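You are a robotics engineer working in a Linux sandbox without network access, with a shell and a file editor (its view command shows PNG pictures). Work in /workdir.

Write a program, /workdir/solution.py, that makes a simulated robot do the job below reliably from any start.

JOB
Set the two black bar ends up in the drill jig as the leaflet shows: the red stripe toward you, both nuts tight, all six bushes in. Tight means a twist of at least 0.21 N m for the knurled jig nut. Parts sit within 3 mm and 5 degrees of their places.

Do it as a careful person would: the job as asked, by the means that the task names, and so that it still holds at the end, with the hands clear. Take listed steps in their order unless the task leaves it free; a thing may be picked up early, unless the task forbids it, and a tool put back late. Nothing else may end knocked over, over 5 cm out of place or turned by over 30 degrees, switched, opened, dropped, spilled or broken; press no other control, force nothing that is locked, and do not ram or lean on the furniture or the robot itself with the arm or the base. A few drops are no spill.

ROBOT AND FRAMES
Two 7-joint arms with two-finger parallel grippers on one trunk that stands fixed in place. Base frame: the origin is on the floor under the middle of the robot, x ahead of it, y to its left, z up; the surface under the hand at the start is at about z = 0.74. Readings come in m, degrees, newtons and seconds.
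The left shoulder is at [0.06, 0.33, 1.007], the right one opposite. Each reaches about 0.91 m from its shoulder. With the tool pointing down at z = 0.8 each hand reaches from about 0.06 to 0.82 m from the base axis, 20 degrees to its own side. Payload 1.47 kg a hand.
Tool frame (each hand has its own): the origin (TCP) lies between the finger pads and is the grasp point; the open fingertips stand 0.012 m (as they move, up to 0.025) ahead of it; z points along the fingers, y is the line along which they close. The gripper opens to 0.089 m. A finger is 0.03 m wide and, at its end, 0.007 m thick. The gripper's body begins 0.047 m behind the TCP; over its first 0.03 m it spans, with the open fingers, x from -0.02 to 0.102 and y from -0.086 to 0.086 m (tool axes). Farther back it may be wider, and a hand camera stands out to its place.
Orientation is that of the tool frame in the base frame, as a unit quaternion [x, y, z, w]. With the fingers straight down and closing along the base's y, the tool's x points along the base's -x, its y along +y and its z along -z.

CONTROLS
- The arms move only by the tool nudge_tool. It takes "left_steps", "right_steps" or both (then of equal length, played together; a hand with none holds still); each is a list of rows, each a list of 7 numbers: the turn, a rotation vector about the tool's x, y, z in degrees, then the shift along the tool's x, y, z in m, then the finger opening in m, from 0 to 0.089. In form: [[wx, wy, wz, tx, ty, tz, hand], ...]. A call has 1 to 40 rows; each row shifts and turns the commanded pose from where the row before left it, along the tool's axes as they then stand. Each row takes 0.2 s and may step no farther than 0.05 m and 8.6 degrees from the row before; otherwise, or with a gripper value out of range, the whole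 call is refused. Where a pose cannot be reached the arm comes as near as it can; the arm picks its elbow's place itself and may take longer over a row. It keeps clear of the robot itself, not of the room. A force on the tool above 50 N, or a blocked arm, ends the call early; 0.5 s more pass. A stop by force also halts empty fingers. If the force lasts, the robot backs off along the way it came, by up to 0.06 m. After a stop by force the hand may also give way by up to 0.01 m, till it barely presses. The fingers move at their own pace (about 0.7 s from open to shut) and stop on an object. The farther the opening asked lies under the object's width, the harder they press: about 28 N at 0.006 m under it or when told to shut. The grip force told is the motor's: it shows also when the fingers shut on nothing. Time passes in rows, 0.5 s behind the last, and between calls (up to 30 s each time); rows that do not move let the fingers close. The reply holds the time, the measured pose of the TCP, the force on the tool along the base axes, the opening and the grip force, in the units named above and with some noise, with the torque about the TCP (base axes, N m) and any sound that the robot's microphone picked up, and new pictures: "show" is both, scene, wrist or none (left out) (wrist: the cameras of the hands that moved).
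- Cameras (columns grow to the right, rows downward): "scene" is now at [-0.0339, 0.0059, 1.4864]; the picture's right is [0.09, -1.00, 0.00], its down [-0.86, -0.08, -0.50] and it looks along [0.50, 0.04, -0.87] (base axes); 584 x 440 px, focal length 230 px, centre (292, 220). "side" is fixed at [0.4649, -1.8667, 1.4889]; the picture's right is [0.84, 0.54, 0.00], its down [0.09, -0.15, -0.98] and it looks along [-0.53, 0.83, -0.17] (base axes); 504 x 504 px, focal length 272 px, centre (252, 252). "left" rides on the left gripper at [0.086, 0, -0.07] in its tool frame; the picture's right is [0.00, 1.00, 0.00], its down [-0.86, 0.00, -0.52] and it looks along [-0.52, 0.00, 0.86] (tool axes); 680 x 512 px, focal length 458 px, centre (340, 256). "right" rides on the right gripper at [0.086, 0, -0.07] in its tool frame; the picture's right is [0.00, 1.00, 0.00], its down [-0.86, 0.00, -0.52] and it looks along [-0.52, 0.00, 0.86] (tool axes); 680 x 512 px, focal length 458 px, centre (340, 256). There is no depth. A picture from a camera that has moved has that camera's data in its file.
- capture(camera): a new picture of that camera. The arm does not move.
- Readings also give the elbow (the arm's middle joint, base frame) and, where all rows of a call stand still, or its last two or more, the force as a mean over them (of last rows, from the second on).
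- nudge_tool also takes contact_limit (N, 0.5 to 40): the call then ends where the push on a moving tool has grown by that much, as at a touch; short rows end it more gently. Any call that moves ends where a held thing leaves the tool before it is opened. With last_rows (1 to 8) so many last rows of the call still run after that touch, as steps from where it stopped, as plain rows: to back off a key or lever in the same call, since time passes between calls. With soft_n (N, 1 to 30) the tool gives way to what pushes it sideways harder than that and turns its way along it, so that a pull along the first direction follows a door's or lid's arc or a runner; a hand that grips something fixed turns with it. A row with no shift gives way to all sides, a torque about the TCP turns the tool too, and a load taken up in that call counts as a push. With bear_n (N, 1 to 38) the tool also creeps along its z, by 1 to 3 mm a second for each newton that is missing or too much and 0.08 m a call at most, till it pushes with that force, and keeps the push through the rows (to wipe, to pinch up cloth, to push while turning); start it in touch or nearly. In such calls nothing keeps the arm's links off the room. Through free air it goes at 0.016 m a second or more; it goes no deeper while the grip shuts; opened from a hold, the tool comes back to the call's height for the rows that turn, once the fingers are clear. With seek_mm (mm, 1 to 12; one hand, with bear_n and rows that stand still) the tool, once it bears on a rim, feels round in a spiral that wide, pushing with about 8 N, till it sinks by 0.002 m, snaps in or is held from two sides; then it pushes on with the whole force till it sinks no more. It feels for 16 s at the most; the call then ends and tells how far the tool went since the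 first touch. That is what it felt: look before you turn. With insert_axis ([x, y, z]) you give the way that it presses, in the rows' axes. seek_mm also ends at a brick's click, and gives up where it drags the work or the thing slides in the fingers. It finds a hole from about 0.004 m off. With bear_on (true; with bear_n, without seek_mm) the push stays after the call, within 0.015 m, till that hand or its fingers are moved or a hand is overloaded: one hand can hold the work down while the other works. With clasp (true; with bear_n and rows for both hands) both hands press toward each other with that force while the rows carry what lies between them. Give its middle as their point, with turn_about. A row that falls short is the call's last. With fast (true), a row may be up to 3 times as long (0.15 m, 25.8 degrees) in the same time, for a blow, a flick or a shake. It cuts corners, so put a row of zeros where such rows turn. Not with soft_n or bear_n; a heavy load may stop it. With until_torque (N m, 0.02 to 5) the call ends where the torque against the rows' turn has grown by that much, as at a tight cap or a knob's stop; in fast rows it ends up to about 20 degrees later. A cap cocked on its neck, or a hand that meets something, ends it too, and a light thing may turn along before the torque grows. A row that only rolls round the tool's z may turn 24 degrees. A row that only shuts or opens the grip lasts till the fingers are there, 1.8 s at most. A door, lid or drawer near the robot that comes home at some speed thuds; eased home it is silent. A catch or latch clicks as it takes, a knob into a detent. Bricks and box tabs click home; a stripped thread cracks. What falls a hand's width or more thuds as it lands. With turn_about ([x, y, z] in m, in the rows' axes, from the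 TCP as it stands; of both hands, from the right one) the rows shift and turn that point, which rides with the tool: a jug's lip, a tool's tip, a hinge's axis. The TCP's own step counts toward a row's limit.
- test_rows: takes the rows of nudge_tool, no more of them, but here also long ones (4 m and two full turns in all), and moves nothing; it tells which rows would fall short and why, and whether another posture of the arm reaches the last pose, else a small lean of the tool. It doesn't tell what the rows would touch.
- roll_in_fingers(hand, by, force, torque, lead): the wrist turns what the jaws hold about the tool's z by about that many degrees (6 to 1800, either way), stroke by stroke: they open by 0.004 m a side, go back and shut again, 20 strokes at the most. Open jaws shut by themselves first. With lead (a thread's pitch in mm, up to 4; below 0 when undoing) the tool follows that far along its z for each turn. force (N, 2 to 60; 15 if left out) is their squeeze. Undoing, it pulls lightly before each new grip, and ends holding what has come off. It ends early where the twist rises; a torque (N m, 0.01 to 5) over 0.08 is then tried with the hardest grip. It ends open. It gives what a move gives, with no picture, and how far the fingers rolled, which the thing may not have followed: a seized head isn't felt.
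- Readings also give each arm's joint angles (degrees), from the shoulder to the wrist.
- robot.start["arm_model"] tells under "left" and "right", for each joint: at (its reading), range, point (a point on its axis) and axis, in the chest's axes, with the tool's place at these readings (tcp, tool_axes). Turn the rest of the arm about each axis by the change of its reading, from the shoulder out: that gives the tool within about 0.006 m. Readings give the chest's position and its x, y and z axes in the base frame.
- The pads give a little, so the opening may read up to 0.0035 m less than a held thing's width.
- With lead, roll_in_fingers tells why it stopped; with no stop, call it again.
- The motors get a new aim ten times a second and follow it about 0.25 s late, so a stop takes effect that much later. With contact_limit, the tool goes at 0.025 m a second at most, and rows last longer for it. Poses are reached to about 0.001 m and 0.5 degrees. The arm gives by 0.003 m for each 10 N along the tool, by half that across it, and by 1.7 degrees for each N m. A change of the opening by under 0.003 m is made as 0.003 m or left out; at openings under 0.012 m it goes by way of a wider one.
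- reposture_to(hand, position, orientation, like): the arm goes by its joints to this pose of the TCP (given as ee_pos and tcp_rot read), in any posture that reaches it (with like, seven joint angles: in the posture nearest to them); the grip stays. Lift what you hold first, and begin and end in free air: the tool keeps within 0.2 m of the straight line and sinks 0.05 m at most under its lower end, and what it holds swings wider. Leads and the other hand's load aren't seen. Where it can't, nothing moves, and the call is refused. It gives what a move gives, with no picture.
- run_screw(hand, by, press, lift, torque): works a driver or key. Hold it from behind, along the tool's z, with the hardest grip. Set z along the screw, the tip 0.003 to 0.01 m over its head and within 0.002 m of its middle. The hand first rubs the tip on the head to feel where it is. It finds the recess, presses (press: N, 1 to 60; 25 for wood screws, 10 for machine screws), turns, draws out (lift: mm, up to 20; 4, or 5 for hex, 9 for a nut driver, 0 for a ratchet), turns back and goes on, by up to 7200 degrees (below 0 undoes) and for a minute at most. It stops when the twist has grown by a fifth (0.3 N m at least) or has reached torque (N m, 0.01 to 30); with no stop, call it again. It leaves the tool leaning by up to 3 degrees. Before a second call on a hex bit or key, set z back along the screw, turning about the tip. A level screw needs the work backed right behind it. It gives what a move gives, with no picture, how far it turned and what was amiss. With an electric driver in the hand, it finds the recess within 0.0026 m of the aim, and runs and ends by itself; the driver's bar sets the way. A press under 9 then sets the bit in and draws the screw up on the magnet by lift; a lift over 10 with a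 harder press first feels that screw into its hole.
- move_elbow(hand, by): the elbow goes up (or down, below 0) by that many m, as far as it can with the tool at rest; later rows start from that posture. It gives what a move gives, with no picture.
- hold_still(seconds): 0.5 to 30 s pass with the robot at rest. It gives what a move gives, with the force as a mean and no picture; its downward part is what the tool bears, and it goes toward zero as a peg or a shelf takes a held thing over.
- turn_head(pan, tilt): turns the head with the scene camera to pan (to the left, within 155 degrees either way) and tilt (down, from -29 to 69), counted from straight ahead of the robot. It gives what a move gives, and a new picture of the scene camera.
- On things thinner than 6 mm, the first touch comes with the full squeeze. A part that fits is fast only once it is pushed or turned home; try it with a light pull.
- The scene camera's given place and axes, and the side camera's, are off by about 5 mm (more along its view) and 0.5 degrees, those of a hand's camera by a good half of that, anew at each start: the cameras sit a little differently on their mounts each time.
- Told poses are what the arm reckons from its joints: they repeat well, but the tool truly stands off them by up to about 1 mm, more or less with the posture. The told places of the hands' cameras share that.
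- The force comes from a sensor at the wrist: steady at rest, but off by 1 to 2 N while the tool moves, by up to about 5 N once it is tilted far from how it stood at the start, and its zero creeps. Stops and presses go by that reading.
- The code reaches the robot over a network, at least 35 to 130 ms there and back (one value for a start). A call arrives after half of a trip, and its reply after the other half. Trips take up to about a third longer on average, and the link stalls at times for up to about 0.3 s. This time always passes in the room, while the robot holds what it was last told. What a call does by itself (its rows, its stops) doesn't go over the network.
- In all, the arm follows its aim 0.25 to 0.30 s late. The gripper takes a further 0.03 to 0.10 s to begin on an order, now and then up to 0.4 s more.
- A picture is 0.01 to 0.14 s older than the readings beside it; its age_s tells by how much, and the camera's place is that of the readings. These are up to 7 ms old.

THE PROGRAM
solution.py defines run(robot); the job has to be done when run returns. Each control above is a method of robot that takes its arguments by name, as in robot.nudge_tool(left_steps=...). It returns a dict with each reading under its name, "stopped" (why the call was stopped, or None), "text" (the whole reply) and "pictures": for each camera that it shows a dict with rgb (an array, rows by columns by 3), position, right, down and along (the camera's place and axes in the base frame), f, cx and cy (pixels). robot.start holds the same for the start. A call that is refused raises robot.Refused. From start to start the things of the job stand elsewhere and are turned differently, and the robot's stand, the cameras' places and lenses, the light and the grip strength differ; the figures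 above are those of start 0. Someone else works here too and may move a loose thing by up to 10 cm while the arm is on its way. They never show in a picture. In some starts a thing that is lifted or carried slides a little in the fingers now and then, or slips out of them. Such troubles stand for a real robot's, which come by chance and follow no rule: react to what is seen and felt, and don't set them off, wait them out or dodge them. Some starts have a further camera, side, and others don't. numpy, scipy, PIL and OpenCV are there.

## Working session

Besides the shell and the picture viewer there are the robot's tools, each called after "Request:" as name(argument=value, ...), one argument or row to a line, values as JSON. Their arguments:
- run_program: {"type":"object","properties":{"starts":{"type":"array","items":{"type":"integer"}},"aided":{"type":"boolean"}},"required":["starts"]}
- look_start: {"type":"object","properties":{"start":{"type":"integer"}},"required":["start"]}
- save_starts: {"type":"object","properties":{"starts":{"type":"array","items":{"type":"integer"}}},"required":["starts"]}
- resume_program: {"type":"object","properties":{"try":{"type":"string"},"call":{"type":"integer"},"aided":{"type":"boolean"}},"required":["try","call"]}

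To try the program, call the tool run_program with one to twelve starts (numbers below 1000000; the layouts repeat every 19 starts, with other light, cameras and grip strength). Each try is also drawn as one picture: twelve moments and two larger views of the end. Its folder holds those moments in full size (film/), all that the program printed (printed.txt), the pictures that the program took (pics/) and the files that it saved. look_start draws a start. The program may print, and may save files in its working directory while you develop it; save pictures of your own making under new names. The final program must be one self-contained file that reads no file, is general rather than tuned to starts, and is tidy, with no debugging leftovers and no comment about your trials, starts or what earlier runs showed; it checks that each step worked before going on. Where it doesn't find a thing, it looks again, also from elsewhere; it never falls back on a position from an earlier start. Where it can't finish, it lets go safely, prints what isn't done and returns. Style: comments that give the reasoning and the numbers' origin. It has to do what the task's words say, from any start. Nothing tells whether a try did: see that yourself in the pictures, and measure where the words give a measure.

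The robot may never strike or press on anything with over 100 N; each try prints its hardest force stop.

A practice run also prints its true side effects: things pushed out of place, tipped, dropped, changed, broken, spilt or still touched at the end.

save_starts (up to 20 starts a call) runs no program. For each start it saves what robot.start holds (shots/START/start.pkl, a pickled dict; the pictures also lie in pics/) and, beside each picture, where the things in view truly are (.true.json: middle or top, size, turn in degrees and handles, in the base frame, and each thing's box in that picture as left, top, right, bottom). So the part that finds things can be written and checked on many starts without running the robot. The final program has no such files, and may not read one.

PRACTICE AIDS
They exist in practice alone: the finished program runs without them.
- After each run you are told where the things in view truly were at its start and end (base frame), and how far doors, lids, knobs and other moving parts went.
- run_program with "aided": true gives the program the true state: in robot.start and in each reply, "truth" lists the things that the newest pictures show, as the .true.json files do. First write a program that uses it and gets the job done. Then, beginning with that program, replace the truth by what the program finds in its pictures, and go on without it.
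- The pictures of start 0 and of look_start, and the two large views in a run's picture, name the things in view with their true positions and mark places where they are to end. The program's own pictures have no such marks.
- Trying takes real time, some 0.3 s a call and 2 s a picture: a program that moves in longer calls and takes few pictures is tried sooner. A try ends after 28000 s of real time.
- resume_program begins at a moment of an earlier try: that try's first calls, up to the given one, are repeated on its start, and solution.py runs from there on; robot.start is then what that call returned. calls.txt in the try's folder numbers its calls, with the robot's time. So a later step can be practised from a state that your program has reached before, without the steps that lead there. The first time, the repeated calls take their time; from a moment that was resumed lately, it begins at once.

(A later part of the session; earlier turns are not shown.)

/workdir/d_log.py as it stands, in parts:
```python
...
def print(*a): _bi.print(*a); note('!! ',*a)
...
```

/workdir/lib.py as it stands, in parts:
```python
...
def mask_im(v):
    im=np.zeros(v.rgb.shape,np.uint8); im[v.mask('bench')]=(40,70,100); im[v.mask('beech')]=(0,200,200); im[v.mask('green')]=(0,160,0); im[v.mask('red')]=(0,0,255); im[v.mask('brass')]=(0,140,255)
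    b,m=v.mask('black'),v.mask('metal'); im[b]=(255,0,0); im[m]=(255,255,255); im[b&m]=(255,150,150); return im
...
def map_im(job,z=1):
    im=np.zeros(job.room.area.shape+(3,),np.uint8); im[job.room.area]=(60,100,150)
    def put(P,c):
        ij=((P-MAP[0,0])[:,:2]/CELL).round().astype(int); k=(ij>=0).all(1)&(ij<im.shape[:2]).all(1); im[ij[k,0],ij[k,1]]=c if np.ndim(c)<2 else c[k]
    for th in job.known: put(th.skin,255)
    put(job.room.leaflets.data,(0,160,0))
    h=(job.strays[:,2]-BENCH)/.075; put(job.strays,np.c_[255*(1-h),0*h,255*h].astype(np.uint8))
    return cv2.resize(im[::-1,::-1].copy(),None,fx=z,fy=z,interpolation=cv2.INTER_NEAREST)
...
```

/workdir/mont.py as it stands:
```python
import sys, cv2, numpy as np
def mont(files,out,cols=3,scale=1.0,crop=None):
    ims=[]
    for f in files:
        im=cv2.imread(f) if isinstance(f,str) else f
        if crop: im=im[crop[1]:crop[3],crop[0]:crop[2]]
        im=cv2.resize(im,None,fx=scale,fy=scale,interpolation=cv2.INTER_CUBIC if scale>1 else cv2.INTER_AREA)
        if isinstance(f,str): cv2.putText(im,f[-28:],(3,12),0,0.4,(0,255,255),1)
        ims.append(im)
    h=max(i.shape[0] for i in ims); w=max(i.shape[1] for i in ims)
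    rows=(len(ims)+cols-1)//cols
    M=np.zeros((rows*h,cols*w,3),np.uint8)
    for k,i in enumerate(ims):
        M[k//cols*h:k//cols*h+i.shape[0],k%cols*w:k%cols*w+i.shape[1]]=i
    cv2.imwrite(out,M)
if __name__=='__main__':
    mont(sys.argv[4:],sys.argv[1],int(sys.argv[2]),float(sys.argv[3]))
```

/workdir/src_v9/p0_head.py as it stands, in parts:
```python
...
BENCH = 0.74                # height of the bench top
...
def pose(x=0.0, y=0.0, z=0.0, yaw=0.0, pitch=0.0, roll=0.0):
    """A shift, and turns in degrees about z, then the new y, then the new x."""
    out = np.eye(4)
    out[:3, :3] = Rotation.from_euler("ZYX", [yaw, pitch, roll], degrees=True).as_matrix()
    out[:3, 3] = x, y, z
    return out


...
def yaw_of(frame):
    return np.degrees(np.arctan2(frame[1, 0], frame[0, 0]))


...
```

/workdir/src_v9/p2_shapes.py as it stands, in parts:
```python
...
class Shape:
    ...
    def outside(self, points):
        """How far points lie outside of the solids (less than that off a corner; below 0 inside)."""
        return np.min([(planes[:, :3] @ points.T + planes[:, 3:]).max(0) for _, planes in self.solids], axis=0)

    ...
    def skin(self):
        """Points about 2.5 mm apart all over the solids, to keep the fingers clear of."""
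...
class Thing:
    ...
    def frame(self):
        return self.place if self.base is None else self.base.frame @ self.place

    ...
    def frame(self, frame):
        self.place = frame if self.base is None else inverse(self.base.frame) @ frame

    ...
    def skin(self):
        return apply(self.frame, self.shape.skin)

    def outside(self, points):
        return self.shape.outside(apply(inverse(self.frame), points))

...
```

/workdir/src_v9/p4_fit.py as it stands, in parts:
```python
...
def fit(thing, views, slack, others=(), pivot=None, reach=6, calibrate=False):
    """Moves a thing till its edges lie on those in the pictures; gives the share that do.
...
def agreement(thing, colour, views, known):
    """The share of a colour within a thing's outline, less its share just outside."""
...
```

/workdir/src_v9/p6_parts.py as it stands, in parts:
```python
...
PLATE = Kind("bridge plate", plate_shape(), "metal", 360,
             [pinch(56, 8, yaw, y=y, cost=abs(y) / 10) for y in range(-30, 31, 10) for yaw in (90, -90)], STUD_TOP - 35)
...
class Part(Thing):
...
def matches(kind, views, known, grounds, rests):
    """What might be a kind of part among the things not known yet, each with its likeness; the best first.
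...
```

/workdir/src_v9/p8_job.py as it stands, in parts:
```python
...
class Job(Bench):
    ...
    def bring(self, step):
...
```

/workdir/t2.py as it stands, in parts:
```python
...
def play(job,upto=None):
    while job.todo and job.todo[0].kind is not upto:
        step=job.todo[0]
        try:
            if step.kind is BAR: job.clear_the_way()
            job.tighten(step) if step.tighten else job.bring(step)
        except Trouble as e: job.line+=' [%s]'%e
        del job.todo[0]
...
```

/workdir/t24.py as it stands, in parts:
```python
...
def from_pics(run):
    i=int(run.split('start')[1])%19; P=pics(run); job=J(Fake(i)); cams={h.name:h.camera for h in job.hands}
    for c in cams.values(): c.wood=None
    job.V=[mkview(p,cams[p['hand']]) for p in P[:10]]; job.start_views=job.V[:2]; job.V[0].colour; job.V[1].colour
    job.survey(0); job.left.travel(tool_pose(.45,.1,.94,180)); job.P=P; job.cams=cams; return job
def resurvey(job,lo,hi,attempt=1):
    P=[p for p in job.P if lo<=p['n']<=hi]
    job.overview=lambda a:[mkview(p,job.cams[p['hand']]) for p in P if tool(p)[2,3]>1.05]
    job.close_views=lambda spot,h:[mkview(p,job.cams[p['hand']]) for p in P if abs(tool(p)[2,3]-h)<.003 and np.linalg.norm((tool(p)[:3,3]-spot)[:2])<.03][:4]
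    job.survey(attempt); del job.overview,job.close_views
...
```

```bash
cd /workdir && export OPENBLAS_NUM_THREADS=1 && cat lib.py t24.py && python3 t22.py 037_start110 | cut -c1-14000
```

```text
import glob,pickle,json,time,sys,os
for _f in sorted(glob.glob('/workdir/'+os.environ.get('SRC','src')+'/p*.py')): exec(compile(open(_f).read(),_f,'exec'))
from mont import mont
np.set_printoptions(precision=4,suppress=True,linewidth=170)
def tool_of(r,h):
    T=np.eye(4);T[:3,:3]=Rotation.from_quat(r[h+'_tcp_rot']).as_matrix();T[:3,3]=r[h+'_ee_pos'];return T
def start_views(i):
    st=pickle.load(open(f'/workdir/shots/{i}/start.pkl','rb'))
    return st,[View(st['pictures'][h],Camera(),tool_of(st,h),.089) for h in HANDS]
def bgr(v,g=.75): return (255*(np.clip(v.rgb,0,255)/255)**g).astype(np.uint8)[:,:,::-1].copy()
class Fake:
    """kinematic stand-in: reposture only"""
    class Refused(Exception): pass
    def __init__(s,i):
        s.start=pickle.load(open(f'/workdir/shots/{i}/start.pkl','rb')); s.state={k:v for k,v in s.start.items() if k!='pictures'}; s.n=0
    def reposture_to(s,hand,position,orientation,like):
        s.n+=1; s.state.update({hand+'_ee_pos':position,hand+'_tcp_rot':orientation,hand+'_joint angles':like,'stopped':None}); return dict(s.state)
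def fake(i):
    robot=Fake(i); readings=dict(robot.start)
    L,R=hands=[Hand(robot,n,readings) for n in HANDS]
    views=[h.view(robot.start) for h in hands]
    room=Room(views); L.other,R.other=R,L; L.room=R.room=room
    return robot,L,R,room,views
def load_views(path):
    raw=pickle.load(open(path,'rb')); cams={h:Camera() for h in HANDS}
    V=[View(p,cams[h],T,w) for h,p,T,w,_ in raw]
    truth={}
    for r in raw:
        for t in r[4] or []: truth[(t['name'],tuple(t['centre']))]=t
    return V,list(truth.values()),[r[0] for r in raw]
def mask_im(v):
    im=np.zeros(v.rgb.shape,np.uint8); im[v.mask('bench')]=(40,70,100); im[v.mask('beech')]=(0,200,200); im[v.mask('green')]=(0,160,0); im[v.mask('red')]=(0,0,255); im[v.mask('brass')]=(0,140,255)
    b,m=v.mask('black'),v.mask('metal'); im[b]=(255,0,0); im[m]=(255,255,255); im[b&m]=(255,150,150); return im
def overlay(v,things,others=(),z=1,crop=None,pad=30,g=.65):
    im=cv2.resize(bgr(v,g),None,fx=z,fy=z,interpolation=cv2.INTER_CUBIC); U=[]
    for t in things:
        P,_=visible_edges(v,t,others); uv=v.project(P)[0]; U.append(uv)
        for u,w in (uv+.5)*z-.5: cv2.circle(im,(int(round(u)),int(round(w))),1 if z>1 else 0,(0,255,0),-1)
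    if crop and len(np.vstack(U)):
        U=np.vstack(U); lo=np.maximum(U.min(0)-pad,0).astype(int)*z; hi=(U.max(0)+pad).astype(int)*z; im=im[lo[1]:hi[1],lo[0]:hi[0]]
    return im
def note(*a): pass
def job_for(d):
    i=int(d.split('start')[1].split('_')[0])%19; V,T,H=load_views(d+'/views.pkl')
    job=Job(Fake(i)); job.right.park(); job.room=job.left.room=job.right.room=Room(V[:2]); job.room.survey(V[:6])
    job.jig=Thing(JIG,search(JIG,'green',[pose(z=JIG_TOP,yaw=a) for a in range(-20,21,2)],V[2:6],[],job.room.area)[0])
    fit(job.jig,V[6:10],(10,10,0,0,0,2),reach=14,calibrate=True); job.take_stock(V[2:6]); job.left.travel(tool_pose(.45,.1,.94,180))
    return job,V,T
def map_im(job,z=1):
    im=np.zeros(job.room.area.shape+(3,),np.uint8); im[job.room.area]=(60,100,150)
    def put(P,c):
        ij=((P-MAP[0,0])[:,:2]/CELL).round().astype(int); k=(ij>=0).all(1)&(ij<im.shape[:2]).all(1); im[ij[k,0],ij[k,1]]=c if np.ndim(c)<2 else c[k]
    for th in job.known: put(th.skin,255)
    put(job.room.leaflets.data,(0,160,0))
    h=(job.strays[:,2]-BENCH)/.075; put(job.strays,np.c_[255*(1-h),0*h,255*h].astype(np.uint8))
    return cv2.resize(im[::-1,::-1].copy(),None,fx=z,fy=z,interpolation=cv2.INTER_NEAREST)
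class Run:
    def __init__(s,d):
        s.d=d=glob.glob(f'/workdir/runs/{d}*')[0] if '/' not in d else d
        s.raw=pickle.load(open(d+'/views.pkl','rb')); s.fits=pickle.load(open(d+'/fits.pkl','rb')); s.cams={h:Camera() for h in HANDS}; s.cache={}
        s.v(0).colour; s.v(1).colour
        for f in s.fits: s.cams[s.raw[f['views'][0]][0]].mount=f['mount']
    def v(s,n):
        if n not in s.cache: h,p,T,w,_=s.raw[n]; s.cache[n]=View(p,s.cams[h],T,w)
        return s.cache[n]
    def thing(s,name,F):
        K={s.kind.name:s.kind for s in STEPS}
        return Part(K[name],F) if name in K else Thing({'jig':JIG,'block':BLOCK}[name],F)
    def fit(s,i,which='after'):
        f=s.fits[i]; return s.thing(f['name'],f[which]),[s.v(n) for n in f['views']],[s.thing(*o) for o in f['others']]
    def show(s,i,z=3,crop=True,pad=25):
        t,V,O=s.fit(i); return overlay(V[-1],[t],O,z,crop,pad)
import io,zlib,__main__
def load_state(d,call,robot=None):
    f=glob.glob(f'/workdir/runs/{d}*/state_{call}.z')[0]; i=int(f.split('start')[1].split('/')[0].split('_')[0])%19; robot=robot or Fake(i)
    G={k:v for k,v in globals().items() if isinstance(v,(Kind,Shape,type))}
    G.update({'step%d'%i:s for i,s in enumerate(STEPS)}); G.update({'shape '+s.kind.name:s.kind.shape for s in STEPS}); G['robot']=robot
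    class U(pickle.Unpickler):
        def persistent_load(s,k): return G[k]
    job=U(io.BytesIO(zlib.decompress(open(f,'rb').read()))).load(); robot.state={k:v for k,v in job.left.readings.items() if k!='pictures'}
    return job
def _setstate(self,d): self.__dict__.update(d); self.__dict__.setdefault('missed',[])
Hand.__setstate__=_setstate
from t22 import *
from t2 import J,play
def from_pics(run):
    i=int(run.split('start')[1])%19; P=pics(run); job=J(Fake(i)); cams={h.name:h.camera for h in job.hands}
    for c in cams.values(): c.wood=None
    job.V=[mkview(p,cams[p['hand']]) for p in P[:10]]; job.start_views=job.V[:2]; job.V[0].colour; job.V[1].colour
    job.survey(0); job.left.travel(tool_pose(.45,.1,.94,180)); job.P=P; job.cams=cams; return job
def resurvey(job,lo,hi,attempt=1):
    P=[p for p in job.P if lo<=p['n']<=hi]
    job.overview=lambda a:[mkview(p,job.cams[p['hand']]) for p in P if tool(p)[2,3]>1.05]
    job.close_views=lambda spot,h:[mkview(p,job.cams[p['hand']]) for p in P if abs(tool(p)[2,3]-h)<.003 and np.linalg.norm((tool(p)[:3,3]-spot)[:2])<.03][:4]
    job.survey(attempt); del job.overview,job.close_views
def save(job,name):
    j=dict(job.__dict__)
    for k in ('V','P','start_views','cams'): j.pop(k,None)
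    G={k:v for k,v in globals().items() if isinstance(v,(Kind,Shape,type)) and k not in ('kind','run')}
    G.update({'step%d'%i:s for i,s in enumerate(STEPS)}); G.update({'shape '+s.kind.name:s.kind.shape for s in STEPS}); ids={id(v):k for k,v in G.items()}
    class Pk(pickle.Pickler):
        def persistent_id(s,o): return ids.get(id(o))
    os.makedirs('st',exist_ok=True); Pk(open(f'st/{name}.pkl','wb')).dump(j)
def load(name):
    G={k:v for k,v in globals().items() if isinstance(v,(Kind,Shape,type)) and k not in ('kind','run')}
    G.update({'step%d'%i:s for i,s in enumerate(STEPS)}); G.update({'shape '+s.kind.name:s.kind.shape for s in STEPS})
    class U(pickle.Unpickler):
        def persistent_load(s,k): return G[k]
    job=J.__new__(J); job.__dict__.update(U(open(f'st/{name}.pkl','rb')).load()); return job
if __name__=='__main__':
    for run,kind,lo,hi,name in (('019_start62',BAR,219,255,'62a'),('019_start62',BAR,390,424,'62b'),('019_start58',PLATE,247,254,'58'),('019_start69',SMALL,970,985,'69')):
        if name not in sys.argv[1:]: continue
        job=from_pics(run); play(job,kind); job.fallen={kind} if kind is not PLATE else set(); resurvey(job,lo,hi); save(job,name)
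        for p in job.parts:
            if p.kind is kind: print(name,p,(p.frame[:3,3]*1e3).round(1),p.frame[2,:3].round(3),'yaw',round(yaw_of(p.frame),1),'low',round(lowest(p.shape,p.frame)*1e3,1))
        job.line=''
        try: job.bring(job.todo[0]); print('ok',job.line)
        except Trouble as e: print('FAIL',e,job.line)
0l(406,223,1046) 0r(376,-107,1105) 5l(470,291,1080) 8l(470,81,1080) 11l(470,-50,1080) 13l(470,199,1080) 16l(556,61,940) 18l(556,61,940) 21l(555,59,940) 23l(556,59,940) 28l(350,244,892) 31l(350,244,827) 41l(520,95,825) 51l(519,95,821) 58l(341,-56,891) 60l(341,-56,826) 71l(520,24,936) 73l(520,24,936) 78l(470,299,1080) 80l(470,80,1080) 83l(470,-50,1080) 85l(470,200,1080) 89l(586,79,880) 92l(585,79,880) 94l(586,79,880) 96l(586,79,881) 101l(587,78,886) 103l(587,78,827) 113l(611,-106,796) 123l(615,-108,865) 125l(613,-111,805) 134l(615,228,797) 145l(630,237,862) 147l(630,241,809) 156l(647,232,791) 166l(661,221,885) 168l(661,220,822) 177l(520,25,825) 185l(519,26,821) 191l(531,269,866) 193l(530,270,800) 202l(572,95,805) 209l(572,96,808) 215l(380,-222,867) 217l(380,-222,801) 226l(572,25,808) 235l(572,25,810) 241l(671,0,861) 243l(672,0,788) 251l(561,241,790) 261l(607,356,861) 263l(606,357,818) 272l(522,95,833) 279l(521,95,823) 285l(422,-158,862) 287l(423,-159,819) 295l(521,25,833) 305l(521,25,823) 310l(688,128,878) 312l(688,128,809) 321l(572,142,888) 331l(572,143,827) 336l(444,-95,877) 338l(444,-95,809) 347l(573,-21,889) 354l(572,-21,828) 360l(470,299,1080) 362l(470,81,1079) 364l(470,-50,1080) 366l(470,200,1080) 369l(516,21,920) 371l(515,21,920) 373l(515,21,920) 375l(516,20,920) 380l(470,299,1080) 382l(470,81,1080) 384l(470,-50,1080) 386l(470,200,1080) 388l(600,299,1080) 390l(600,80,1079) 392l(600,199,1080) 397l(448,62,855) 399l(448,62,781) 407l(572,50,866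) 409l(492,49,886) 417l(572,49,841) 423l(351,299,882) 425l(351,299,809) 433l(573,141,862) 440l(572,140,856) 446l(341,-110,881) 448l(341,-110,808) 456l(573,-21,862) 465l(573,-21,856) 470l(561,238,861) 472l(561,238,789) 481l(573,141,872) 487l(572,142,874) 491r(557,60,940) 493r(558,59,940) 495r(559,60,940) 497r(558,60,940) 501r(629,-203,861) 504r(628,-203,789) 512r(572,-21,872) 521r(573,-24,874) 526r(572,141,940) 528r(572,141,868) 538r(573,141,870) 543r(573,-23,941) 545r(573,-23,868) 555r(572,-23,869) 560r(572,142,933) 562r(572,142,861) 568r(572,141,867) 573r(357,195,880) 575r(356,196,806) 583r(597,90,855) 590r(597,90,856) 595r(351,-7,880) 597r(351,-8,807) 605r(597,18,856) 611r(597,18,857) 616r(352,147,880) 618r(352,147,806) 626r(581,94,856) 632r(581,94,856) 638r(350,39,880) 640r(351,40,807) 650l(470,300,1080) 652l(470,80,1080) 654l(470,-50,1080) 656l(470,199,1080) 659l(369,22,881) 661l(369,22,880) 663l(369,22,880) 668l(379,23,857) 670l(379,23,794) 681l(470,299,1080) 683l(470,81,1080) 685l(470,-50,1080) 687l(470,200,1080) 689l(600,299,1081) 691l(600,80,1080) 693l(601,200,1080) 698r(518,-368,880) 701r(519,-369,880) 703r(520,-368,880) 705r(520,-368,880) 711r(611,-347,880) 713r(612,-348,880) 715r(613,-348,881) 717r(613,-347,880) 721l(536,95,880) 723l(535,96,880) 725l(535,95,880) 727l(536,96,880) 731l(505,28,880) 733l(504,28,880) 735l(505,27,880) 737l(505,27,880) 740l(595,26,880) 742l(595,26,880) 744l(595,25,880) 746l(595,25,880) 751l(470,299,1080) 753l(470,80,1080) 755l(470,-51,1081) 757l(470,199,1080) 760l(330,299,1080) 762l(330,80,1080) 764l(330,-50,1080) 766l(330,200,1080) 769l(625,26,880) 771l(624,26,880) 773l(624,25,880) 775l(625,25,880) 780r(544,-351,880) 782r(545,-352,880) 784r(545,-351,880) 786r(545,-350,880) 793r(518,-366,880) 795r(518,-367,881) 797r(520,-367,880) 799r(519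,-366,880) 803l(500,24,880) 805l(500,24,880) 807l(499,23,880) 809l(500,23,880) 812l(596,24,880) 814l(595,24,880) 816l(595,24,880) 818l(595,24,880) 824l(470,299,1080) 826l(470,80,1080) 828l(470,-51,1081) 830l(471,200,1080) 833l(625,26,880) 835l(626,26,880) 837l(626,25,880) 839l(626,25,880) 844r(518,-368,881) 846r(520,-369,880) 848r(520,-368,881) 850r(520,-367,880) 854l(500,24,880) 856l(500,24,880) 859l(500,24,880) 861l(501,24,880) 866l(470,299,1080) 868l(470,80,1080) 870l(470,-50,1080) 872l(470,200,1080) 877r(517,-299,880) 879r(518,-300,880) 881r(519,-299,880) 883r(519,-298,880) 889r(518,-367,880) 891r(519,-368,880) 893r(520,-367,880) 895r(519,-367,880) 902r(576,-347,880) 904r(577,-348,880) 906r(578,-348,880) 908r(577,-347,880) 912l(501,26,880) 914l(500,26,880) 916l(500,25,880) 918l(501,25,880) 921l(604,23,880) 923l(603,23,880) 925l(603,22,880) 927l(603,23,880) 932l(470,300,1080) 934l(470,80,1080) 936l(470,-50,1080) 938l(470,200,1080) 941l(600,299,1080) 943l(600,80,1080) 945l(600,200,1079) 950r(518,-368,880) 952r(519,-368,880) 954r(520,-368,880) 956r(519,-367,880) 962r(612,-347,880) 964r(613,-348,880) 966r(614,-347,880) 968r(613,-346,880) 972l(505,27,880) 974l(504,27,880) 976l(504,27,880) 978l(504,27,880) 982l(535,94,880) 984l(535,94,880) 986l(535,93,880) 988l(535,94,880) 991l(595,27,880) 993l(594,27,880) 995l(594,26,880) 997l(595,26,880) 1002l(470,299,1080) 1004l(470,80,1080) 1006l(470,-51,1080) 1008l(470,199,1080) 1010l(330,299,1080) 1012l(330,80,1080) 1014l(330,-50,1080) 1016l(330,200,1080) 1022r(518,-367,880) 1024r(519,-368,880) 1026r(520,-367,880) 1028r(519,-366,880) 1034r(607,-348,880) 1036r(607,-349,880) 1038r(608,-349,880) 1040r(607,-347,880) 1044l(500,27,880) 1046l(500,26,880) 1048l(500,25,880) 1050l(500,26,881) 1053l(595,26,881) 1055l(594,26,880) 1057l(594,26,880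) 1059l(594,25,880) 1063l(630,29,880) 1065l(630,29,880) 1067l(630,28,880) 1069l(631,28,880) 1074l(470,299,1080) 1076l(470,81,1080) 1078l(470,-50,1080) 1080l(470,199,1081) 1085r(519,-369,881) 1087r(519,-370,880) 1089r(520,-370,881) 1091r(519,-369,880) 1095l(496,25,880) 1097l(496,24,880) 1099l(497,24,880) 1101l(497,24,880) 1104l(500,94,880) 1106l(499,94,880) 1108l(499,93,880) 1110l(499,93,880) 1114l(630,29,880) 1116l(630,29,880) 1118l(630,28,880) 1120l(630,28,880) 1125r(611,-347,880) 1127r(612,-348,880) 1129r(612,-348,881) 1131r(612,-347,880) 1137l(470,300,1080) 1139l(470,81,1080) 1141l(470,-50,1080) 1143l(470,200,1080) 1146l(622,30,880) 1148l(621,29,880) 1150l(622,29,880) 1152l(622,29,880) 1155l(500,24,880) 1157l(500,24,880) 1159l(500,23,880) 1161l(501,24,880) 1167r(611,-347,880) 1169r(612,-348,880) 1171r(613,-347,880) 1173r(612,-347,880) 1177l(506,92,880) 1179l(505,92,880) 1181l(505,91,880) 1183l(506,91,880) 1188r(538,-293,880) 1190r(538,-293,880) 1192r(539,-293,880) 1194r(538,-292,880) 1200l(470,299,1080) 1202l(471,80,1080) 1204l(471,-50,1079) 1206l(470,200,1080) 1208l(600,300,1080) 1210l(600,81,1080) 1212l(600,199,1080) 1217r(518,-368,881) 1220r(519,-369,880) 1222r(520,-369,881) 1224r(520,-367,881) 1230r(611,-347,880) 1232r(612,-347,880) 1234r(613,-347,880) 1236r(612,-346,881) 1240l(506,26,880) 1242l(506,25,880) 1244l(506,24,880) 1246l(507,25,880) 1251l(470,299,1080) 1253l(470,81,1080) 1255l(470,-50,1080) 1257l(470,200,1080) 1259l(330,300,1080) 1261l(330,80,1080) 1263l(330,-51,1080) 1265l(330,200,1080) 1270r(516,-300,880) 1272r(517,-301,880) 1274r(517,-300,880) 1276r(517,-299,880) 1281l(624,26,880) 1283l(624,26,880) 1285l(624,26,880) 1287l(625,25,880) 1294r(518,-366,880) 1296r(518,-367,879) 1298r(519,-366,880) 1300r(519,-365,880) 1306r(613,-346,880) 1308r(613,-347,880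) 1310r(615,-347,880) 1312r(614,-345,880) 1316l(500,26,880) 1318l(500,27,880) 1320l(500,26,880) 1322l(500,26,880) 1327l(470,299,1080) 1329l(470,81,1080) 1331l(470,-51,1080) 1333l(470,200,1080) 1338r(516,-299,880) 1340r(517,-300,880) 1343r(517,-300,880) 1345r(517,-299,880) 1351r(518,-368,880) 1353r(519,-368,880) 1355r(520,-368,880) 1357r(519,-367,880) 1361l(629,30,880) 1363l(628,30,880) 1365l(628,29,880) 1367l(629,29,880) 1370l(501,25,880) 1372l(500,24,880) 1374l(500,23,880) 1376l(501,23,880) 1381r(606,-346,880) 1383r(607,-346,880) 1385r(608,-346,880) 1387r(608,-345,880) 1393l(470,299,1080) 1395l(470,80,1080) 1397l(470,-51,1080) 1399l(470,200,1080) 1405r(609,-346,880) 1407r(609,-347,880) 1409r(610,-347,880) 1411r(610,-346,880) 1415l(501,25,880) 1417l(500,26,880) 1419l(500,25,880) 1421l(501,25,881) 1426l(470,300,1080) 1428l(470,81,1080) 1430l(470,-51,1080) 1432l(470,200,1080) 1434l(600,300,1080) 1436l(599,80,1080) 1438l(601,200,1079) 1443r(518,-370,880) 1445r(518,-370,880) 1447r(519,-369,880) 1449r(519,-369,880) 1455r(610,-348,880) 1457r(611,-349,881) 1459r(611,-349,880) 1461r(611,-348,881) 1465l(595,27,881) 1467l(594,26,880) 1470l(595,26,880) 1472l(595,26,880) 1475l(505,95,880) 1477l(504,96,880) 1479l(504,96,880) 1481l(505,95,880) 1484l(505,30,880) 1486l(504,30,880) 1488l(504,30,880) 1490l(505,30,880)
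```

```bash
cd /workdir && cat src/p3_view.py src/p4_fit.py
```

```text
# ------------------------------------------------------------------ pictures

class Camera:
    """What is learnt about a hand's camera in the course of the job."""

    def __init__(self):
        self.mount = np.eye(4)      # its true pose in the frame that the robot tells for it
        self.wood = None            # the bench's colour in it


class View:
    """One picture of a hand's camera."""

    def __init__(self, picture, camera, tool, opening):
        self.camera, self.tool = camera, tool
        self.fingers = Thing(finger_shape(opening), tool)
        self.rgb = cv2.GaussianBlur(np.asarray(picture["rgb"], np.float32), (0, 0), 0.7)
        self.focal = picture["f"]
        self.centre = np.array([picture["cx"], picture["cy"]]) - 0.5    # of pixel centres
        self.told = np.eye(4)
        axes = np.array([picture[name] for name in ("right", "down", "along")]).T
        self.told[:3, :3] = Rotation.from_matrix(axes).as_matrix()
        self.told[:3, 3] = picture["position"]
        self.plain = np.zeros(self.rgb.shape[:2], bool)                 # pixels that count as no colour

    @property
    def frame(self):
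        return self.told @ self.camera.mount

    @property
    def eye(self):
        return self.frame[:3, 3]

    def project(self, points):
        """Pixels (column, row) and depths of points."""
        frame = self.frame
        local = (points - frame[:3, 3]) @ frame[:3, :3]
        depth = np.maximum(local[..., 2], 1e-3)
        return local[..., :2] / depth[..., None] * self.focal + self.centre, depth

    def inside(self, pixels, border=3):
        return ((pixels >= border) & (pixels < np.array(self.rgb.shape[1::-1]) - 1 - border)).all(-1)

    def on_map(self, mask, z):
        """For each cell of the map, at the height z, how far it lies in a mask (0 to 1)."""
        frame = self.frame
        lens = np.array([[self.focal, 0, self.centre[0]], [0, self.focal, self.centre[1]], [0, 0, 1]])
        plane = np.array([(0, CELL, 0), (CELL, 0, 0), MAP[0, 0] + UP * z - frame[:3, 3]]).T
        return cv2.warpPerspective(mask.astype(np.float32), lens @ frame[:3, :3].T @ plane, MAP.shape[1::-1],
                                   flags=cv2.INTER_LINEAR | cv2.WARP_INVERSE_MAP)

    def covered(self, things, grown=0, above=0.0):
        """The pixels that things cover, leaving out those of their solids that don't rise above a height."""
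        mask = np.zeros(self.rgb.shape[:2], np.uint8)
        for thing in things:
            for corners in (apply(thing.frame, corners) for corners, _ in thing.shape.solids):
                if corners[:, 2].max() > above + 3 * MM:
                    pixels = np.clip(self.project(corners)[0], -2000, 2000)
                    cv2.fillConvexPoly(mask, cv2.convexHull((pixels * 16).round().astype(np.int32)), 1, shift=4)
        return grow(mask, grown)

    @cached_property
    def clear(self):
        """The pixels that the hand's own fingers leave free (12 px: the mount may be off)."""
        return ~self.covered([self.fingers], 12)

    @cached_property
    def colour(self):
        """Per pixel log(R/G), log(G/B) and log brightness, less those of the bench.

        The two ratios stay the same in a shadow, and the bench takes out the
        camera's colour cast.  The bench is the commonest colour that is brownish.
        """
        logs = np.log(cv2.GaussianBlur(self.rgb, (0, 0), 0.7) + 3)
        colour = np.dstack([logs[..., 0] - logs[..., 1], logs[..., 1] - logs[..., 2], logs.mean(2)])
        if self.camera.wood is None:
            free = colour[self.clear]
            counts, reds, yellows = np.histogram2d(free[:, 0], free[:, 1], 50, [[0.03, 0.53], [0.13, 0.63]])
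            i, j = np.unravel_index(cv2.GaussianBlur(counts, (0, 0), 1.5).argmax(), counts.shape)
            wood = (np.abs(free[:, :2] - (reds[i], yellows[j])) < 0.05).all(1)
            self.camera.wood = np.median(free[wood], axis=0)
        return colour - self.camera.wood

    def mask(self, name):
        """The pixels of a colour.  The bench's own grain stays within 0.06 in both ratios."""
        red, yellow, bright = np.moveaxis(self.colour, 2, 0)
        grey = (yellow < -0.085) & (red > -0.26) & (red < 0.1)
        masks = {"any": lambda: True,
                 "bench": lambda: (np.abs(red) < 0.085) & (np.abs(yellow) < 0.085),
                 "green": lambda: red < -0.26,                          # the jig's base: -0.45
                 "red": lambda: (red > 0.3) & (yellow < 0.3),           # not orange or brass
                 "brass": lambda: (yellow > 0.35) & (red < 0.5),
                 "beech": lambda: (yellow > 0.045) & (yellow < 0.25) & (np.abs(red) < 0.12),
                 "black": lambda: grey & (bright < 0.3),                # its gloss gets that bright
                 "metal": lambda: grey & (bright > -0.4)}               # and its shaded sides that dark
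        return masks[name]() & self.clear & ~self.plain

    def look_past(self, plate):
        """A metal part on the plate shows only by being lighter or darker than its top; its stripe is no part."""
        top, bright = self.covered([plate]) & self.clear, self.colour[..., 2]
        if top.any():
            self.plain = top & (np.abs(bright - np.median(bright[top])) < 0.1)
            self.plain |= self.covered([Thing(STRIPE, plate.frame)], 3) & self.mask("red")


def grow(mask, by):
    """A mask grown by some pixels, or shrunk if that is negative."""
    disc = cv2.getStructuringElement(cv2.MORPH_ELLIPSE, (2 * abs(by) + 1,) * 2)
    return (cv2.dilate if by > 0 else cv2.erode)(mask.astype(np.uint8), disc) > 0


def blobs(mask, least):
    """The connected pieces of a mask that have at least so many pixels, the largest first."""
    _, labels, stats, _ = cv2.connectedComponentsWithStats(mask.astype(np.uint8))
    order = 1 + np.argsort(-stats[1:, cv2.CC_STAT_AREA])
    return [labels == i for i in order if stats[i, cv2.CC_STAT_AREA] >= least]


def largest(mask, name):
    """The largest piece of a mask, which is taken for the thing named."""
    if not mask.any():
        raise Trouble(f"the {name} isn't to be seen")
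    return blobs(mask, 1)[0]


# A map of the bench, with a cell every 2 mm, over all that the arms can reach.
CELL = 2 * MM
MAP = np.stack(np.meshgrid(np.arange(0.1, 0.9, CELL), np.arange(-0.5, 0.7, CELL), [0.0],
                           indexing="ij"), -1)[:, :, 0]


def chart(views, name, z):
    """The cells of the map that have a colour in any of the views, at the height z."""
    return np.any([view.on_map(view.mask(name), z) > 0.5 for view in views], axis=0)
# ------------------------------------------------------------------- fitting

def visible_edges(view, thing, others):
    """The points of a thing's edges that the picture shows, and the edges' directions."""
    points, tangents = thing.shape.edges(apply(inverse(thing.frame), view.eye))
    points, tangents = apply(thing.frame, points), tangents @ thing.frame[:3, :3].T
    seen = view.inside(view.project(points)[0])
    points, tangents = points[seen], tangents[seen]
    # Edges just beside something nearer would be mixed up with its outline.
    nearer = points + 3 * MM * unit(view.eye - points)
    seen = ~view.fingers.hides(points, view.eye, 0.5 * MM)
    for other in others:
        if other is not thing:
            seen &= ~other.hides(nearer, view.eye, 0.7 * MM)
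    return points[seen], tangents[seen]


def match_edges(view, points, tangents, reach):
    """Looks across each edge, reach pixels to either side, for a step in colour.

    Gives the direction across, how far off the step lies, and whether there is one.
    """
    pixels = view.project(points)[0]
    along = unit(view.project(points + 0.1 * MM * tangents)[0] - pixels)
    across = along[:, ::-1] * (-1, 1)
    steps = np.arange(-reach - 1, reach + 1.01, 0.5)
    profile = 0
    for aside in (-1, 0, 1):
        line = ((pixels + aside * along)[:, None] + across[:, None] * steps[:, None]).astype(np.float32)
        profile += cv2.remap(view.rgb, line[..., 0], line[..., 1], cv2.INTER_CUBIC,
                             borderMode=cv2.BORDER_REPLICATE) / 3
    slope = np.linalg.norm(profile[:, 2:] - profile[:, :-2], axis=2)
    before, here, after, steps = slope[:, :-2], slope[:, 1:-1], slope[:, 2:], steps[2:-2]
    # The pictures' grain gives slopes of up to 3 grey levels a pixel.
    peaks = (here >= before) & (here >= after) & (here > 3)
    best = np.where(peaks, np.sqrt(here) * np.exp(-(steps / reach) ** 2), 0).argmax(1)
    before, here, after = (values[np.arange(len(best)), best] for values in (before, here, after))
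    offset = steps[best] + 0.25 * (before - after) / np.minimum(before - 2 * here + after, -1e-6)
    return across, np.clip(offset, -reach, reach), peaks.any(1)


def twist(amounts):
    """A pose from a shift and a rotation vector."""
    out = shifted(np.eye(4), amounts[:3])
    out[:3, :3] = Rotation.from_rotvec(amounts[3:]).as_matrix()
    return out


def fit(thing, views, slack, others=(), pivot=None, reach=6, calibrate=False):
    """Moves a thing till its edges lie on those in the pictures; gives the share that do.

    slack tells how far off it may be along and about the axes of pivot (its
    own, if none is given), in mm and degrees.  With calibrate the mount of
    the pictures' camera is fitted too: it is off by some 3 mm and 0.3 degrees.
    """
    first, pivot = thing.frame, thing.frame if pivot is None else pivot
    units = np.repeat([MM, np.radians(1)], 3)
    spread = np.maximum(np.concatenate([slack * units, np.repeat([3, 0.3], 3) * units * calibrate]), 1e-9)
    camera, mount = views[0].camera, views[0].camera.mount
    amounts, share = np.zeros(12), 0.0
    for width in np.maximum(np.round(reach * 0.7 ** np.arange(8)), 2):
        rates, offsets, count = [], [], 0
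        for view in views:
            points, tangents = visible_edges(view, thing, others)
            if len(points) == 0:
                continue
            across, offset, found = match_edges(view, points, tangents, width)
            pixels, depth = view.project(points)
            inward = -(across * (pixels - view.centre)).sum(1, keepdims=True)
            pull = (np.hstack([across * view.focal, inward]) / depth[:, None]) @ view.frame[:3, :3].T
            rate = [sign * part @ frame[:3, :3]
                    for sign, frame in ((1, pivot @ twist(amounts[:6])), (-1, view.frame))
                    for part in (pull, np.cross(points - frame[:3, 3], pull))]
            rates.append(np.hstack(rate)[found] * spread)
            offsets.append(offset[found])
            count += len(points)
        if count < 12:
            return 0.0
        rates, offsets = np.vstack(rates), np.concatenate(offsets)
        step = np.zeros(12)
        for _ in range(4):              # least squares that give way to stray matches
            weights = 1 / (1 + ((offsets - rates @ step) / (width / 4)) ** 2)
            step = np.linalg.solve((rates.T * weights) @ rates + np.eye(12),
                                   (rates.T * weights) @ offsets - amounts / spread)
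        amounts += step * spread
        share = np.sum(np.abs(offsets - rates @ step) < 0.8) / count
        thing.frame = pivot @ twist(amounts[:6]) @ inverse(pivot) @ first
        if calibrate:
            camera.mount = mount @ twist(amounts[6:])
    return share


def refit(thing, starts, views, slack, others, **options):
    """Like fit, from each of several poses in turn, till one fits well; keeps the best."""
    best = (-1.0, None)
    for start in starts:
        thing.frame = start
        share = fit(thing, views, slack, others, **options)
        if share > best[0] + 0.03:
            best = share, thing.frame
        if share > 0.8:
            break
    share, thing.frame = best
    return share


def search(shape, colour, stances, views, known, area):
    """Places in an area of the map where a shape's outline fits a patch of colour, the best first.

    stances are poses that it may have, at any place but all at one height.  The
    pictures are laid on the map at that height; what known things cover there
    counts neither for nor against.
    """
    middles = [apply(stance, (shape.corners.min(0) + shape.corners.max(0)) / 2) for stance in stances]
    z = middles[0][2]
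    half = int(np.linalg.norm(np.ptp(shape.corners, axis=0)) / 2 / CELL) + 12
    free = [view.clear & ~view.covered(known, 2, lowest(shape, stances[0])) for view in views]
    seen = np.array([view.on_map(mask, z) for view, mask in zip(views, free)])
    hits = np.array([view.on_map(mask & view.mask(colour), z) for view, mask in zip(views, free)])
    evidence = np.pad(2 * hits - seen, ((0, 0), (half, half), (half, half)))
    least = 0.3 * ConvexHull(apply(stances[0], shape.corners)[:, :2]).volume / CELL ** 2
    places = []
    for blob in blobs((hits.max(0) > 0.5) & area, least):
        left, top, width, height = cv2.boundingRect(blob.astype(np.uint8))
        centre = MAP[blob].mean(0) + UP * z
        shown = seen[:, blob].mean(1)
        best = (0.0, None)
        for stance, middle in zip(stances, middles):
            scores = np.zeros((height, width))
            for index in np.flatnonzero(shown > 0.1):
                eye = views[index].eye - centre
                outline = np.zeros((2 * half + 1,) * 2, np.uint8)
                for corners, _ in shape.solids:
                    rays = apply(stance, corners) - middle - eye
                    cells = (eye - rays * eye[2] / rays[:, 2:])[:, 1::-1] / CELL + half
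                    cv2.fillConvexPoly(outline, cv2.convexHull((cells * 16).round().astype(np.int32)), 1, shift=4)
                inside, around = grow(outline, -1), grow(outline, 3) > outline
                pattern = (inside / inside.sum() - around / around.sum()).astype(np.float32)
                window = evidence[index, top:top + height + 2 * half, left:left + width + 2 * half]
                scores += cv2.matchTemplate(window, pattern, cv2.TM_CCORR) / 2 / max(shown.sum(), 1)
            if scores.max() > best[0]:
                row, column = np.unravel_index(scores.argmax(), scores.shape)
                best = scores.max(), shifted(stance, MAP[top + row, left + column] - middle * (1, 1, 0))
        places.append(best)
    return [frame for score, frame in sorted(places, key=lambda place: -place[0]) if score > 0.25]


def agreement(thing, colour, views, known):
    """The share of a colour within a thing's outline, less its share just outside."""
    counts, corners = np.zeros((2, 2)), apply(thing.frame, thing.shape.corners)
    # What it stands in doesn't hide it.
    others = [other for other in known if other is not thing and other.outside(corners).min() > -4 * MM]
    for view in views:
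        outline = view.covered([thing])
        free = view.clear & ~view.covered(others, 2, lowest(thing.shape, thing.frame))
        mask = view.mask(colour)
        for row, region in enumerate((grow(outline, -1) & free, grow(outline, 6) & ~grow(outline, 2) & free)):
            counts[row] += np.sum(mask & region), np.sum(region)
    inside, around = counts[:, 0] / np.maximum(counts[:, 1], 30)
    return inside - around
```

```bash
cd /workdir && export OPENBLAS_NUM_THREADS=1 && cat > t45.py <<'E'
from t24 import *
job=from_pics('037_start110')
print([(str(p),(p.frame[:2,3]*1e3).round()) for p in job.parts])
V=job.V[2:6]
known=[k for k in job.known]
for s,p in matches(PLATE,V,known,[(BENCH,job.room.area)],PLATE.rests[:1]): print(s,(p.frame[:3,3]*1e3).round(1),yaw_of(p.frame),p.fit(V,1,1,known),agreement(p,'metal',V,known))
mont([bgr(v) for v in V]+[mask_im(v) for v in V],'v/a.png',4,.6)
cv2.imwrite('v/b.png',map_im(job,2))
E
python3 t45.py
```

```text
[('spigot', array([349., 244.])), ('large bush', array([345.,  74.])), ('small bush', array([348., 194.])), ('washer', array([351., 299.])), ('small bush', array([343.,  -6.])), ('spigot', array([341., -56.])), ('large bush', array([346., 114.])), ('middle bush', array([344.,  34.])), ('washer', array([ 340., -111.])), ('middle bush', array([347., 154.])), ('bar end', array([608., 356.])), ('bar end', array([ 421., -159.])), ('sleeve', array([444., -96.])), ('sleeve', array([688., 128.])), ('saddle', array([531., 268.])), ('saddle', array([ 380., -222.])), ('nut', array([ 630., -202.])), ('nut', array([671.,   0.]))]
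0.20930717506499263 [452.   72.9 740. ] 2.4240925048967963 0.9743290548424738 0.7492715412931554
0.11844243122406631 [ 604.  -358.7  739.9] -85.28860484213159 0.34767025089605735 0.3486376859129198
0.1184126919846846 [ 607.1 -301.   740.1] 84.81539481378863 0.3759124087591241 0.3726343804511997
```

View /workdir/v/a.png

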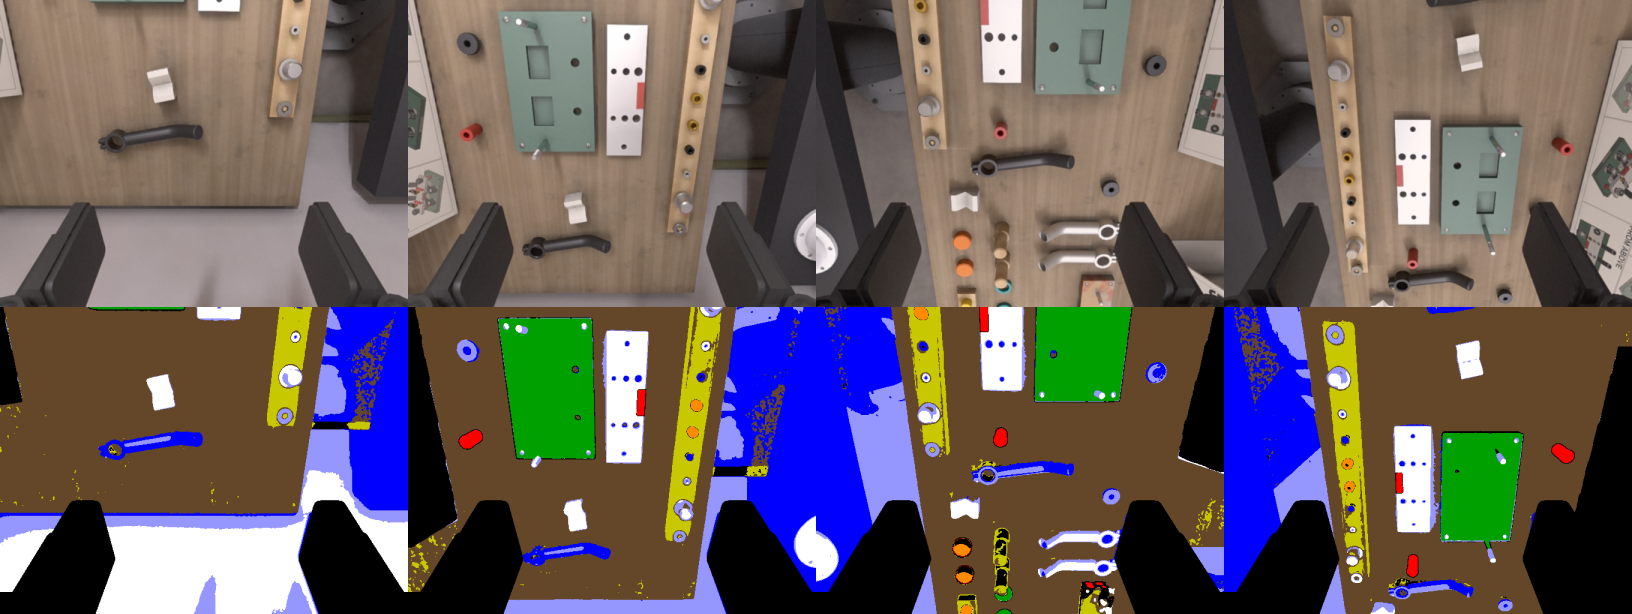

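```bash
cd /workdir && export OPENBLAS_NUM_THREADS=1 && cat t2.py | head -80; cat ed.py; cat t33.py; cat > t46.py <<'E'
from t24 import *
import lib
job=from_pics('037_start110')
job.parts.append(Part(PLATE,pose(.447,.073,BENCH,-1)))
play(job,MIDDLE); job.bring(job.todo[0]); del job.todo[0]; job.fallen={MIDDLE}
_p=lib.puzzle_out
def p(kind,starts,views,known):
    s,part=_p(kind,starts,views,known); print('puzzled',round(s,2),(part.skin.mean(0)*1e3).round(),part.frame[2,:3].round(2),len(views),'inside',round(min(t.outside(part.skin).min() for t in known)*1e3,1),'share in',np.mean(np.min([t.outside(part.skin) for t in known],0)<-.001).round(2)); return s,part
lib.puzzle_out=p
for lo,hi in ((824,861),(1200,1246),(1393,1421)):
    resurvey(job,lo,hi)
    for q in job.parts:
        if q.kind is MIDDLE: print('found',(q.skin.mean(0)*1e3).round(),q.frame[2,:3].round(2),'inside',round(min(t.outside(q.skin).min() for t in job.known if t is not q)*1e3,1))
E
timeout 550 python3 t46.py
```

```text
from lib import *
def note(*a): pass
class J(Job):
    line=''; whim=0
    def drag_out(s,part):
        class Stop(Exception): pass
        for h in s.hands:
            h.set_fingers=lambda w:0
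            def feel(goal,*a,h=h):
                d=goal[:3,3]-h.aim[:3,3]; part.frame=shifted(part.frame,d); s.line+=' drag(%d,%d)'%tuple(d[:2]*1e3)
            h.feel=feel; h.wipe=lambda d,f,h=h,feel=feel: feel(shifted(h.aim,d))
        rf=s.reach_for
        def reach(part,hand,grip,frame):
            T=frame@grip.tool; s.line+=' nip:%s w%d lean%d cost%.1f'%(hand.name[0],grip.width*1e3,round(np.degrees(np.arccos(min(1,-T[2,2])))),grip.cost); s.nip=apply(T,hand_shape(grip.wide).skin); rf(part,hand,grip,frame)
        s.reach_for=reach
        try: Job.drag_out(s,part)
        finally:
            del s.reach_for
            for h in s.hands: del h.set_fingers,h.feel,h.wipe
    def reach_for(s,part,hand,grip,frame):
        part.frame=frame; s.change_to(hand); tool=frame@grip.tool
        s.left.robot.state[hand.name+'_width']=hand.readings[hand.name+'_width']=grip.wide
        hand.travel(*stations(tool))
    def calibrate(s):
        if s.hand is s.left and not s.jig_by: return Job.calibrate(s)
        s.jig_by[s.hand]=s.jig.frame; s.hand.travel(tool_pose(.42,.0,.94,180))
    def take(s,part,hand,grip,frame):
        s.reach_for(part,hand,grip,frame)
        G=part.kind.grips; k=[g is grip for g in G]; s.cur=part
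        s.line+=' '+part.kind.name[:3]+':'+hand.name[0]+(str(k.index(True)) if any(k) else 'L%d'%round(np.degrees(np.arccos(-(frame@grip.tool)[2,2]))))
        s.left.robot.state[hand.name+'_width']=hand.readings[hand.name+'_width']=grip.width
        hand.part,hand.grip=part,grip; part.base=hand; part.place=inverse(grip.tool)
    def go(s,frame):
        hand=s.hand; cost,frame=s.best_turn(hand,hand.part,frame,hand.grip); tool=frame@hand.grip.tool
        try: hand.travel(*stations(tool))
        finally: hand.let_go(None)
        return frame
    def put_down(s,spot):
        s.line+='>(%d,%d%s)'%(spot[0,3]*1e3,spot[1,3]*1e3,'' if upright(spot) else ' side'); s.cur.frame=s.cur.kind.settled(s.go(spot))
    def insert(s,base,seat): f=s.go(base.frame@seat); s.cur.base=base; s.cur.frame=f
    def confirm(s,part,z,allowed): part.frame=at_height(part.frame,z+(allowed if part.kind is NUT else 0))
    def withdraw(s,*a): pass
    def tighten(s,step):
        nut=min((p for p in s.seated if p.kind is NUT),key=lambda part: distance(part.frame,s.jig.frame@step.seat)); c=s.plan(nut,nut.frame,nut.frame)
        s.line+=' T' if c else ' [noT]'
        if c: s.reach_for(nut,*c); nut.frame=at_height(nut.frame,(s.jig.frame@step.seat)[2,3])
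    def overview(s,a): return s.V[2:6]
    def views_from(s,tools): return s.V[6:10]
def offline(d):
    i=int(d.split('start')[1])%19; raw=pickle.load(open(d+'/views.pkl','rb')); job=J(Fake(i)); cams={h.name:h.camera for h in job.hands}
    for c in cams.values(): c.wood=None
    job.V=[View(p,cams[h],T,w) for h,p,T,w,_ in raw[:10]]; job.start_views=job.V[:2]; job.V[0].colour; job.V[1].colour
    job.survey(0); job.left.travel(tool_pose(.45,.1,.94,180)); return job
def play(job,upto=None):
    while job.todo and job.todo[0].kind is not upto:
        step=job.todo[0]
        try:
            if step.kind is BAR: job.clear_the_way()
            job.tighten(step) if step.tighten else job.bring(step)
        except Trouble as e: job.line+=' [%s]'%e
        del job.todo[0]
if __name__=='__main__':
  for d in sorted(glob.glob('runs/01[45]_start*')):
    i=int(d.split('start')[1])
    if len(sys.argv)>1 and str(i) not in sys.argv[1:]: continue
    t0=time.time(); job=offline(d); job.line='%d n%d: '%(i,len(job.parts)); play(job)
    print(job.line.replace(':l0','').replace(':l1','').replace(':l3',''),'%.0fs'%(time.time()-t0),flush=True)
def sub(p,a,b):
    p='/workdir/src/'+p if '/' not in p else p
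    s=open(p).read(); assert s.count(a)==1,(p,a,s.count(a)); open(p,'w').write(s.replace(a,b))
def cut(p,a,b,new):
    p='/workdir/src/'+p if '/' not in p else p
    s=open(p).read(); i=s.index(a); j=s.index(b,i) if b else len(s); open(p,'w').write(s[:i]+new+s[j:])
# all layouts, planner only, from saved states
from t24 import *
for L in range(*map(int,sys.argv[1].split(':'))):
    t0=time.time(); job=load(f'L{L}_spi'); job.line='L%d wall %.0f: '%(L,job.room.wall*1e3)
    n=[]
    for a in (0,2,3):
        spots = ((job.room.wall - 0.2, 90), (0.08, 90), (-0.05, -90), (0.2, -90)); k=0
        for y,yaw in spots:
            try: job.left.travel(tool_pose({0:.47,2:.6,3:.33}[a],y,1.08,yaw,10)); k+=1
            except OutOfReach: pass
        n.append(k)
    play(job); job.hand.park()
    print(n,job.line.replace(':l0','').replace(':l1','').replace(':l3',''),'%.0fs'%(time.time()-t0),flush=True)Traceback (most recent call last):
  File "/workdir/t46.py", line 5, in <module>
    play(job,MIDDLE); job.bring(job.todo[0]); del job.todo[0]; job.fallen={MIDDLE}
    ~~~~^^^^^^^^^^^^
  File "/workdir/t2.py", line 59, in play
    job.tighten(step) if step.tighten else job.bring(step)
                                           ~~~~~~~~~^^^^^^
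  File "/workdir/src/p8_job.py", line 44, in bring
    choice = self.plan(part, part.frame, base.frame @ seat)
                                         ^^^^^^^^^^
AttributeError: 'NoneType' object has no attribute 'frame'
```

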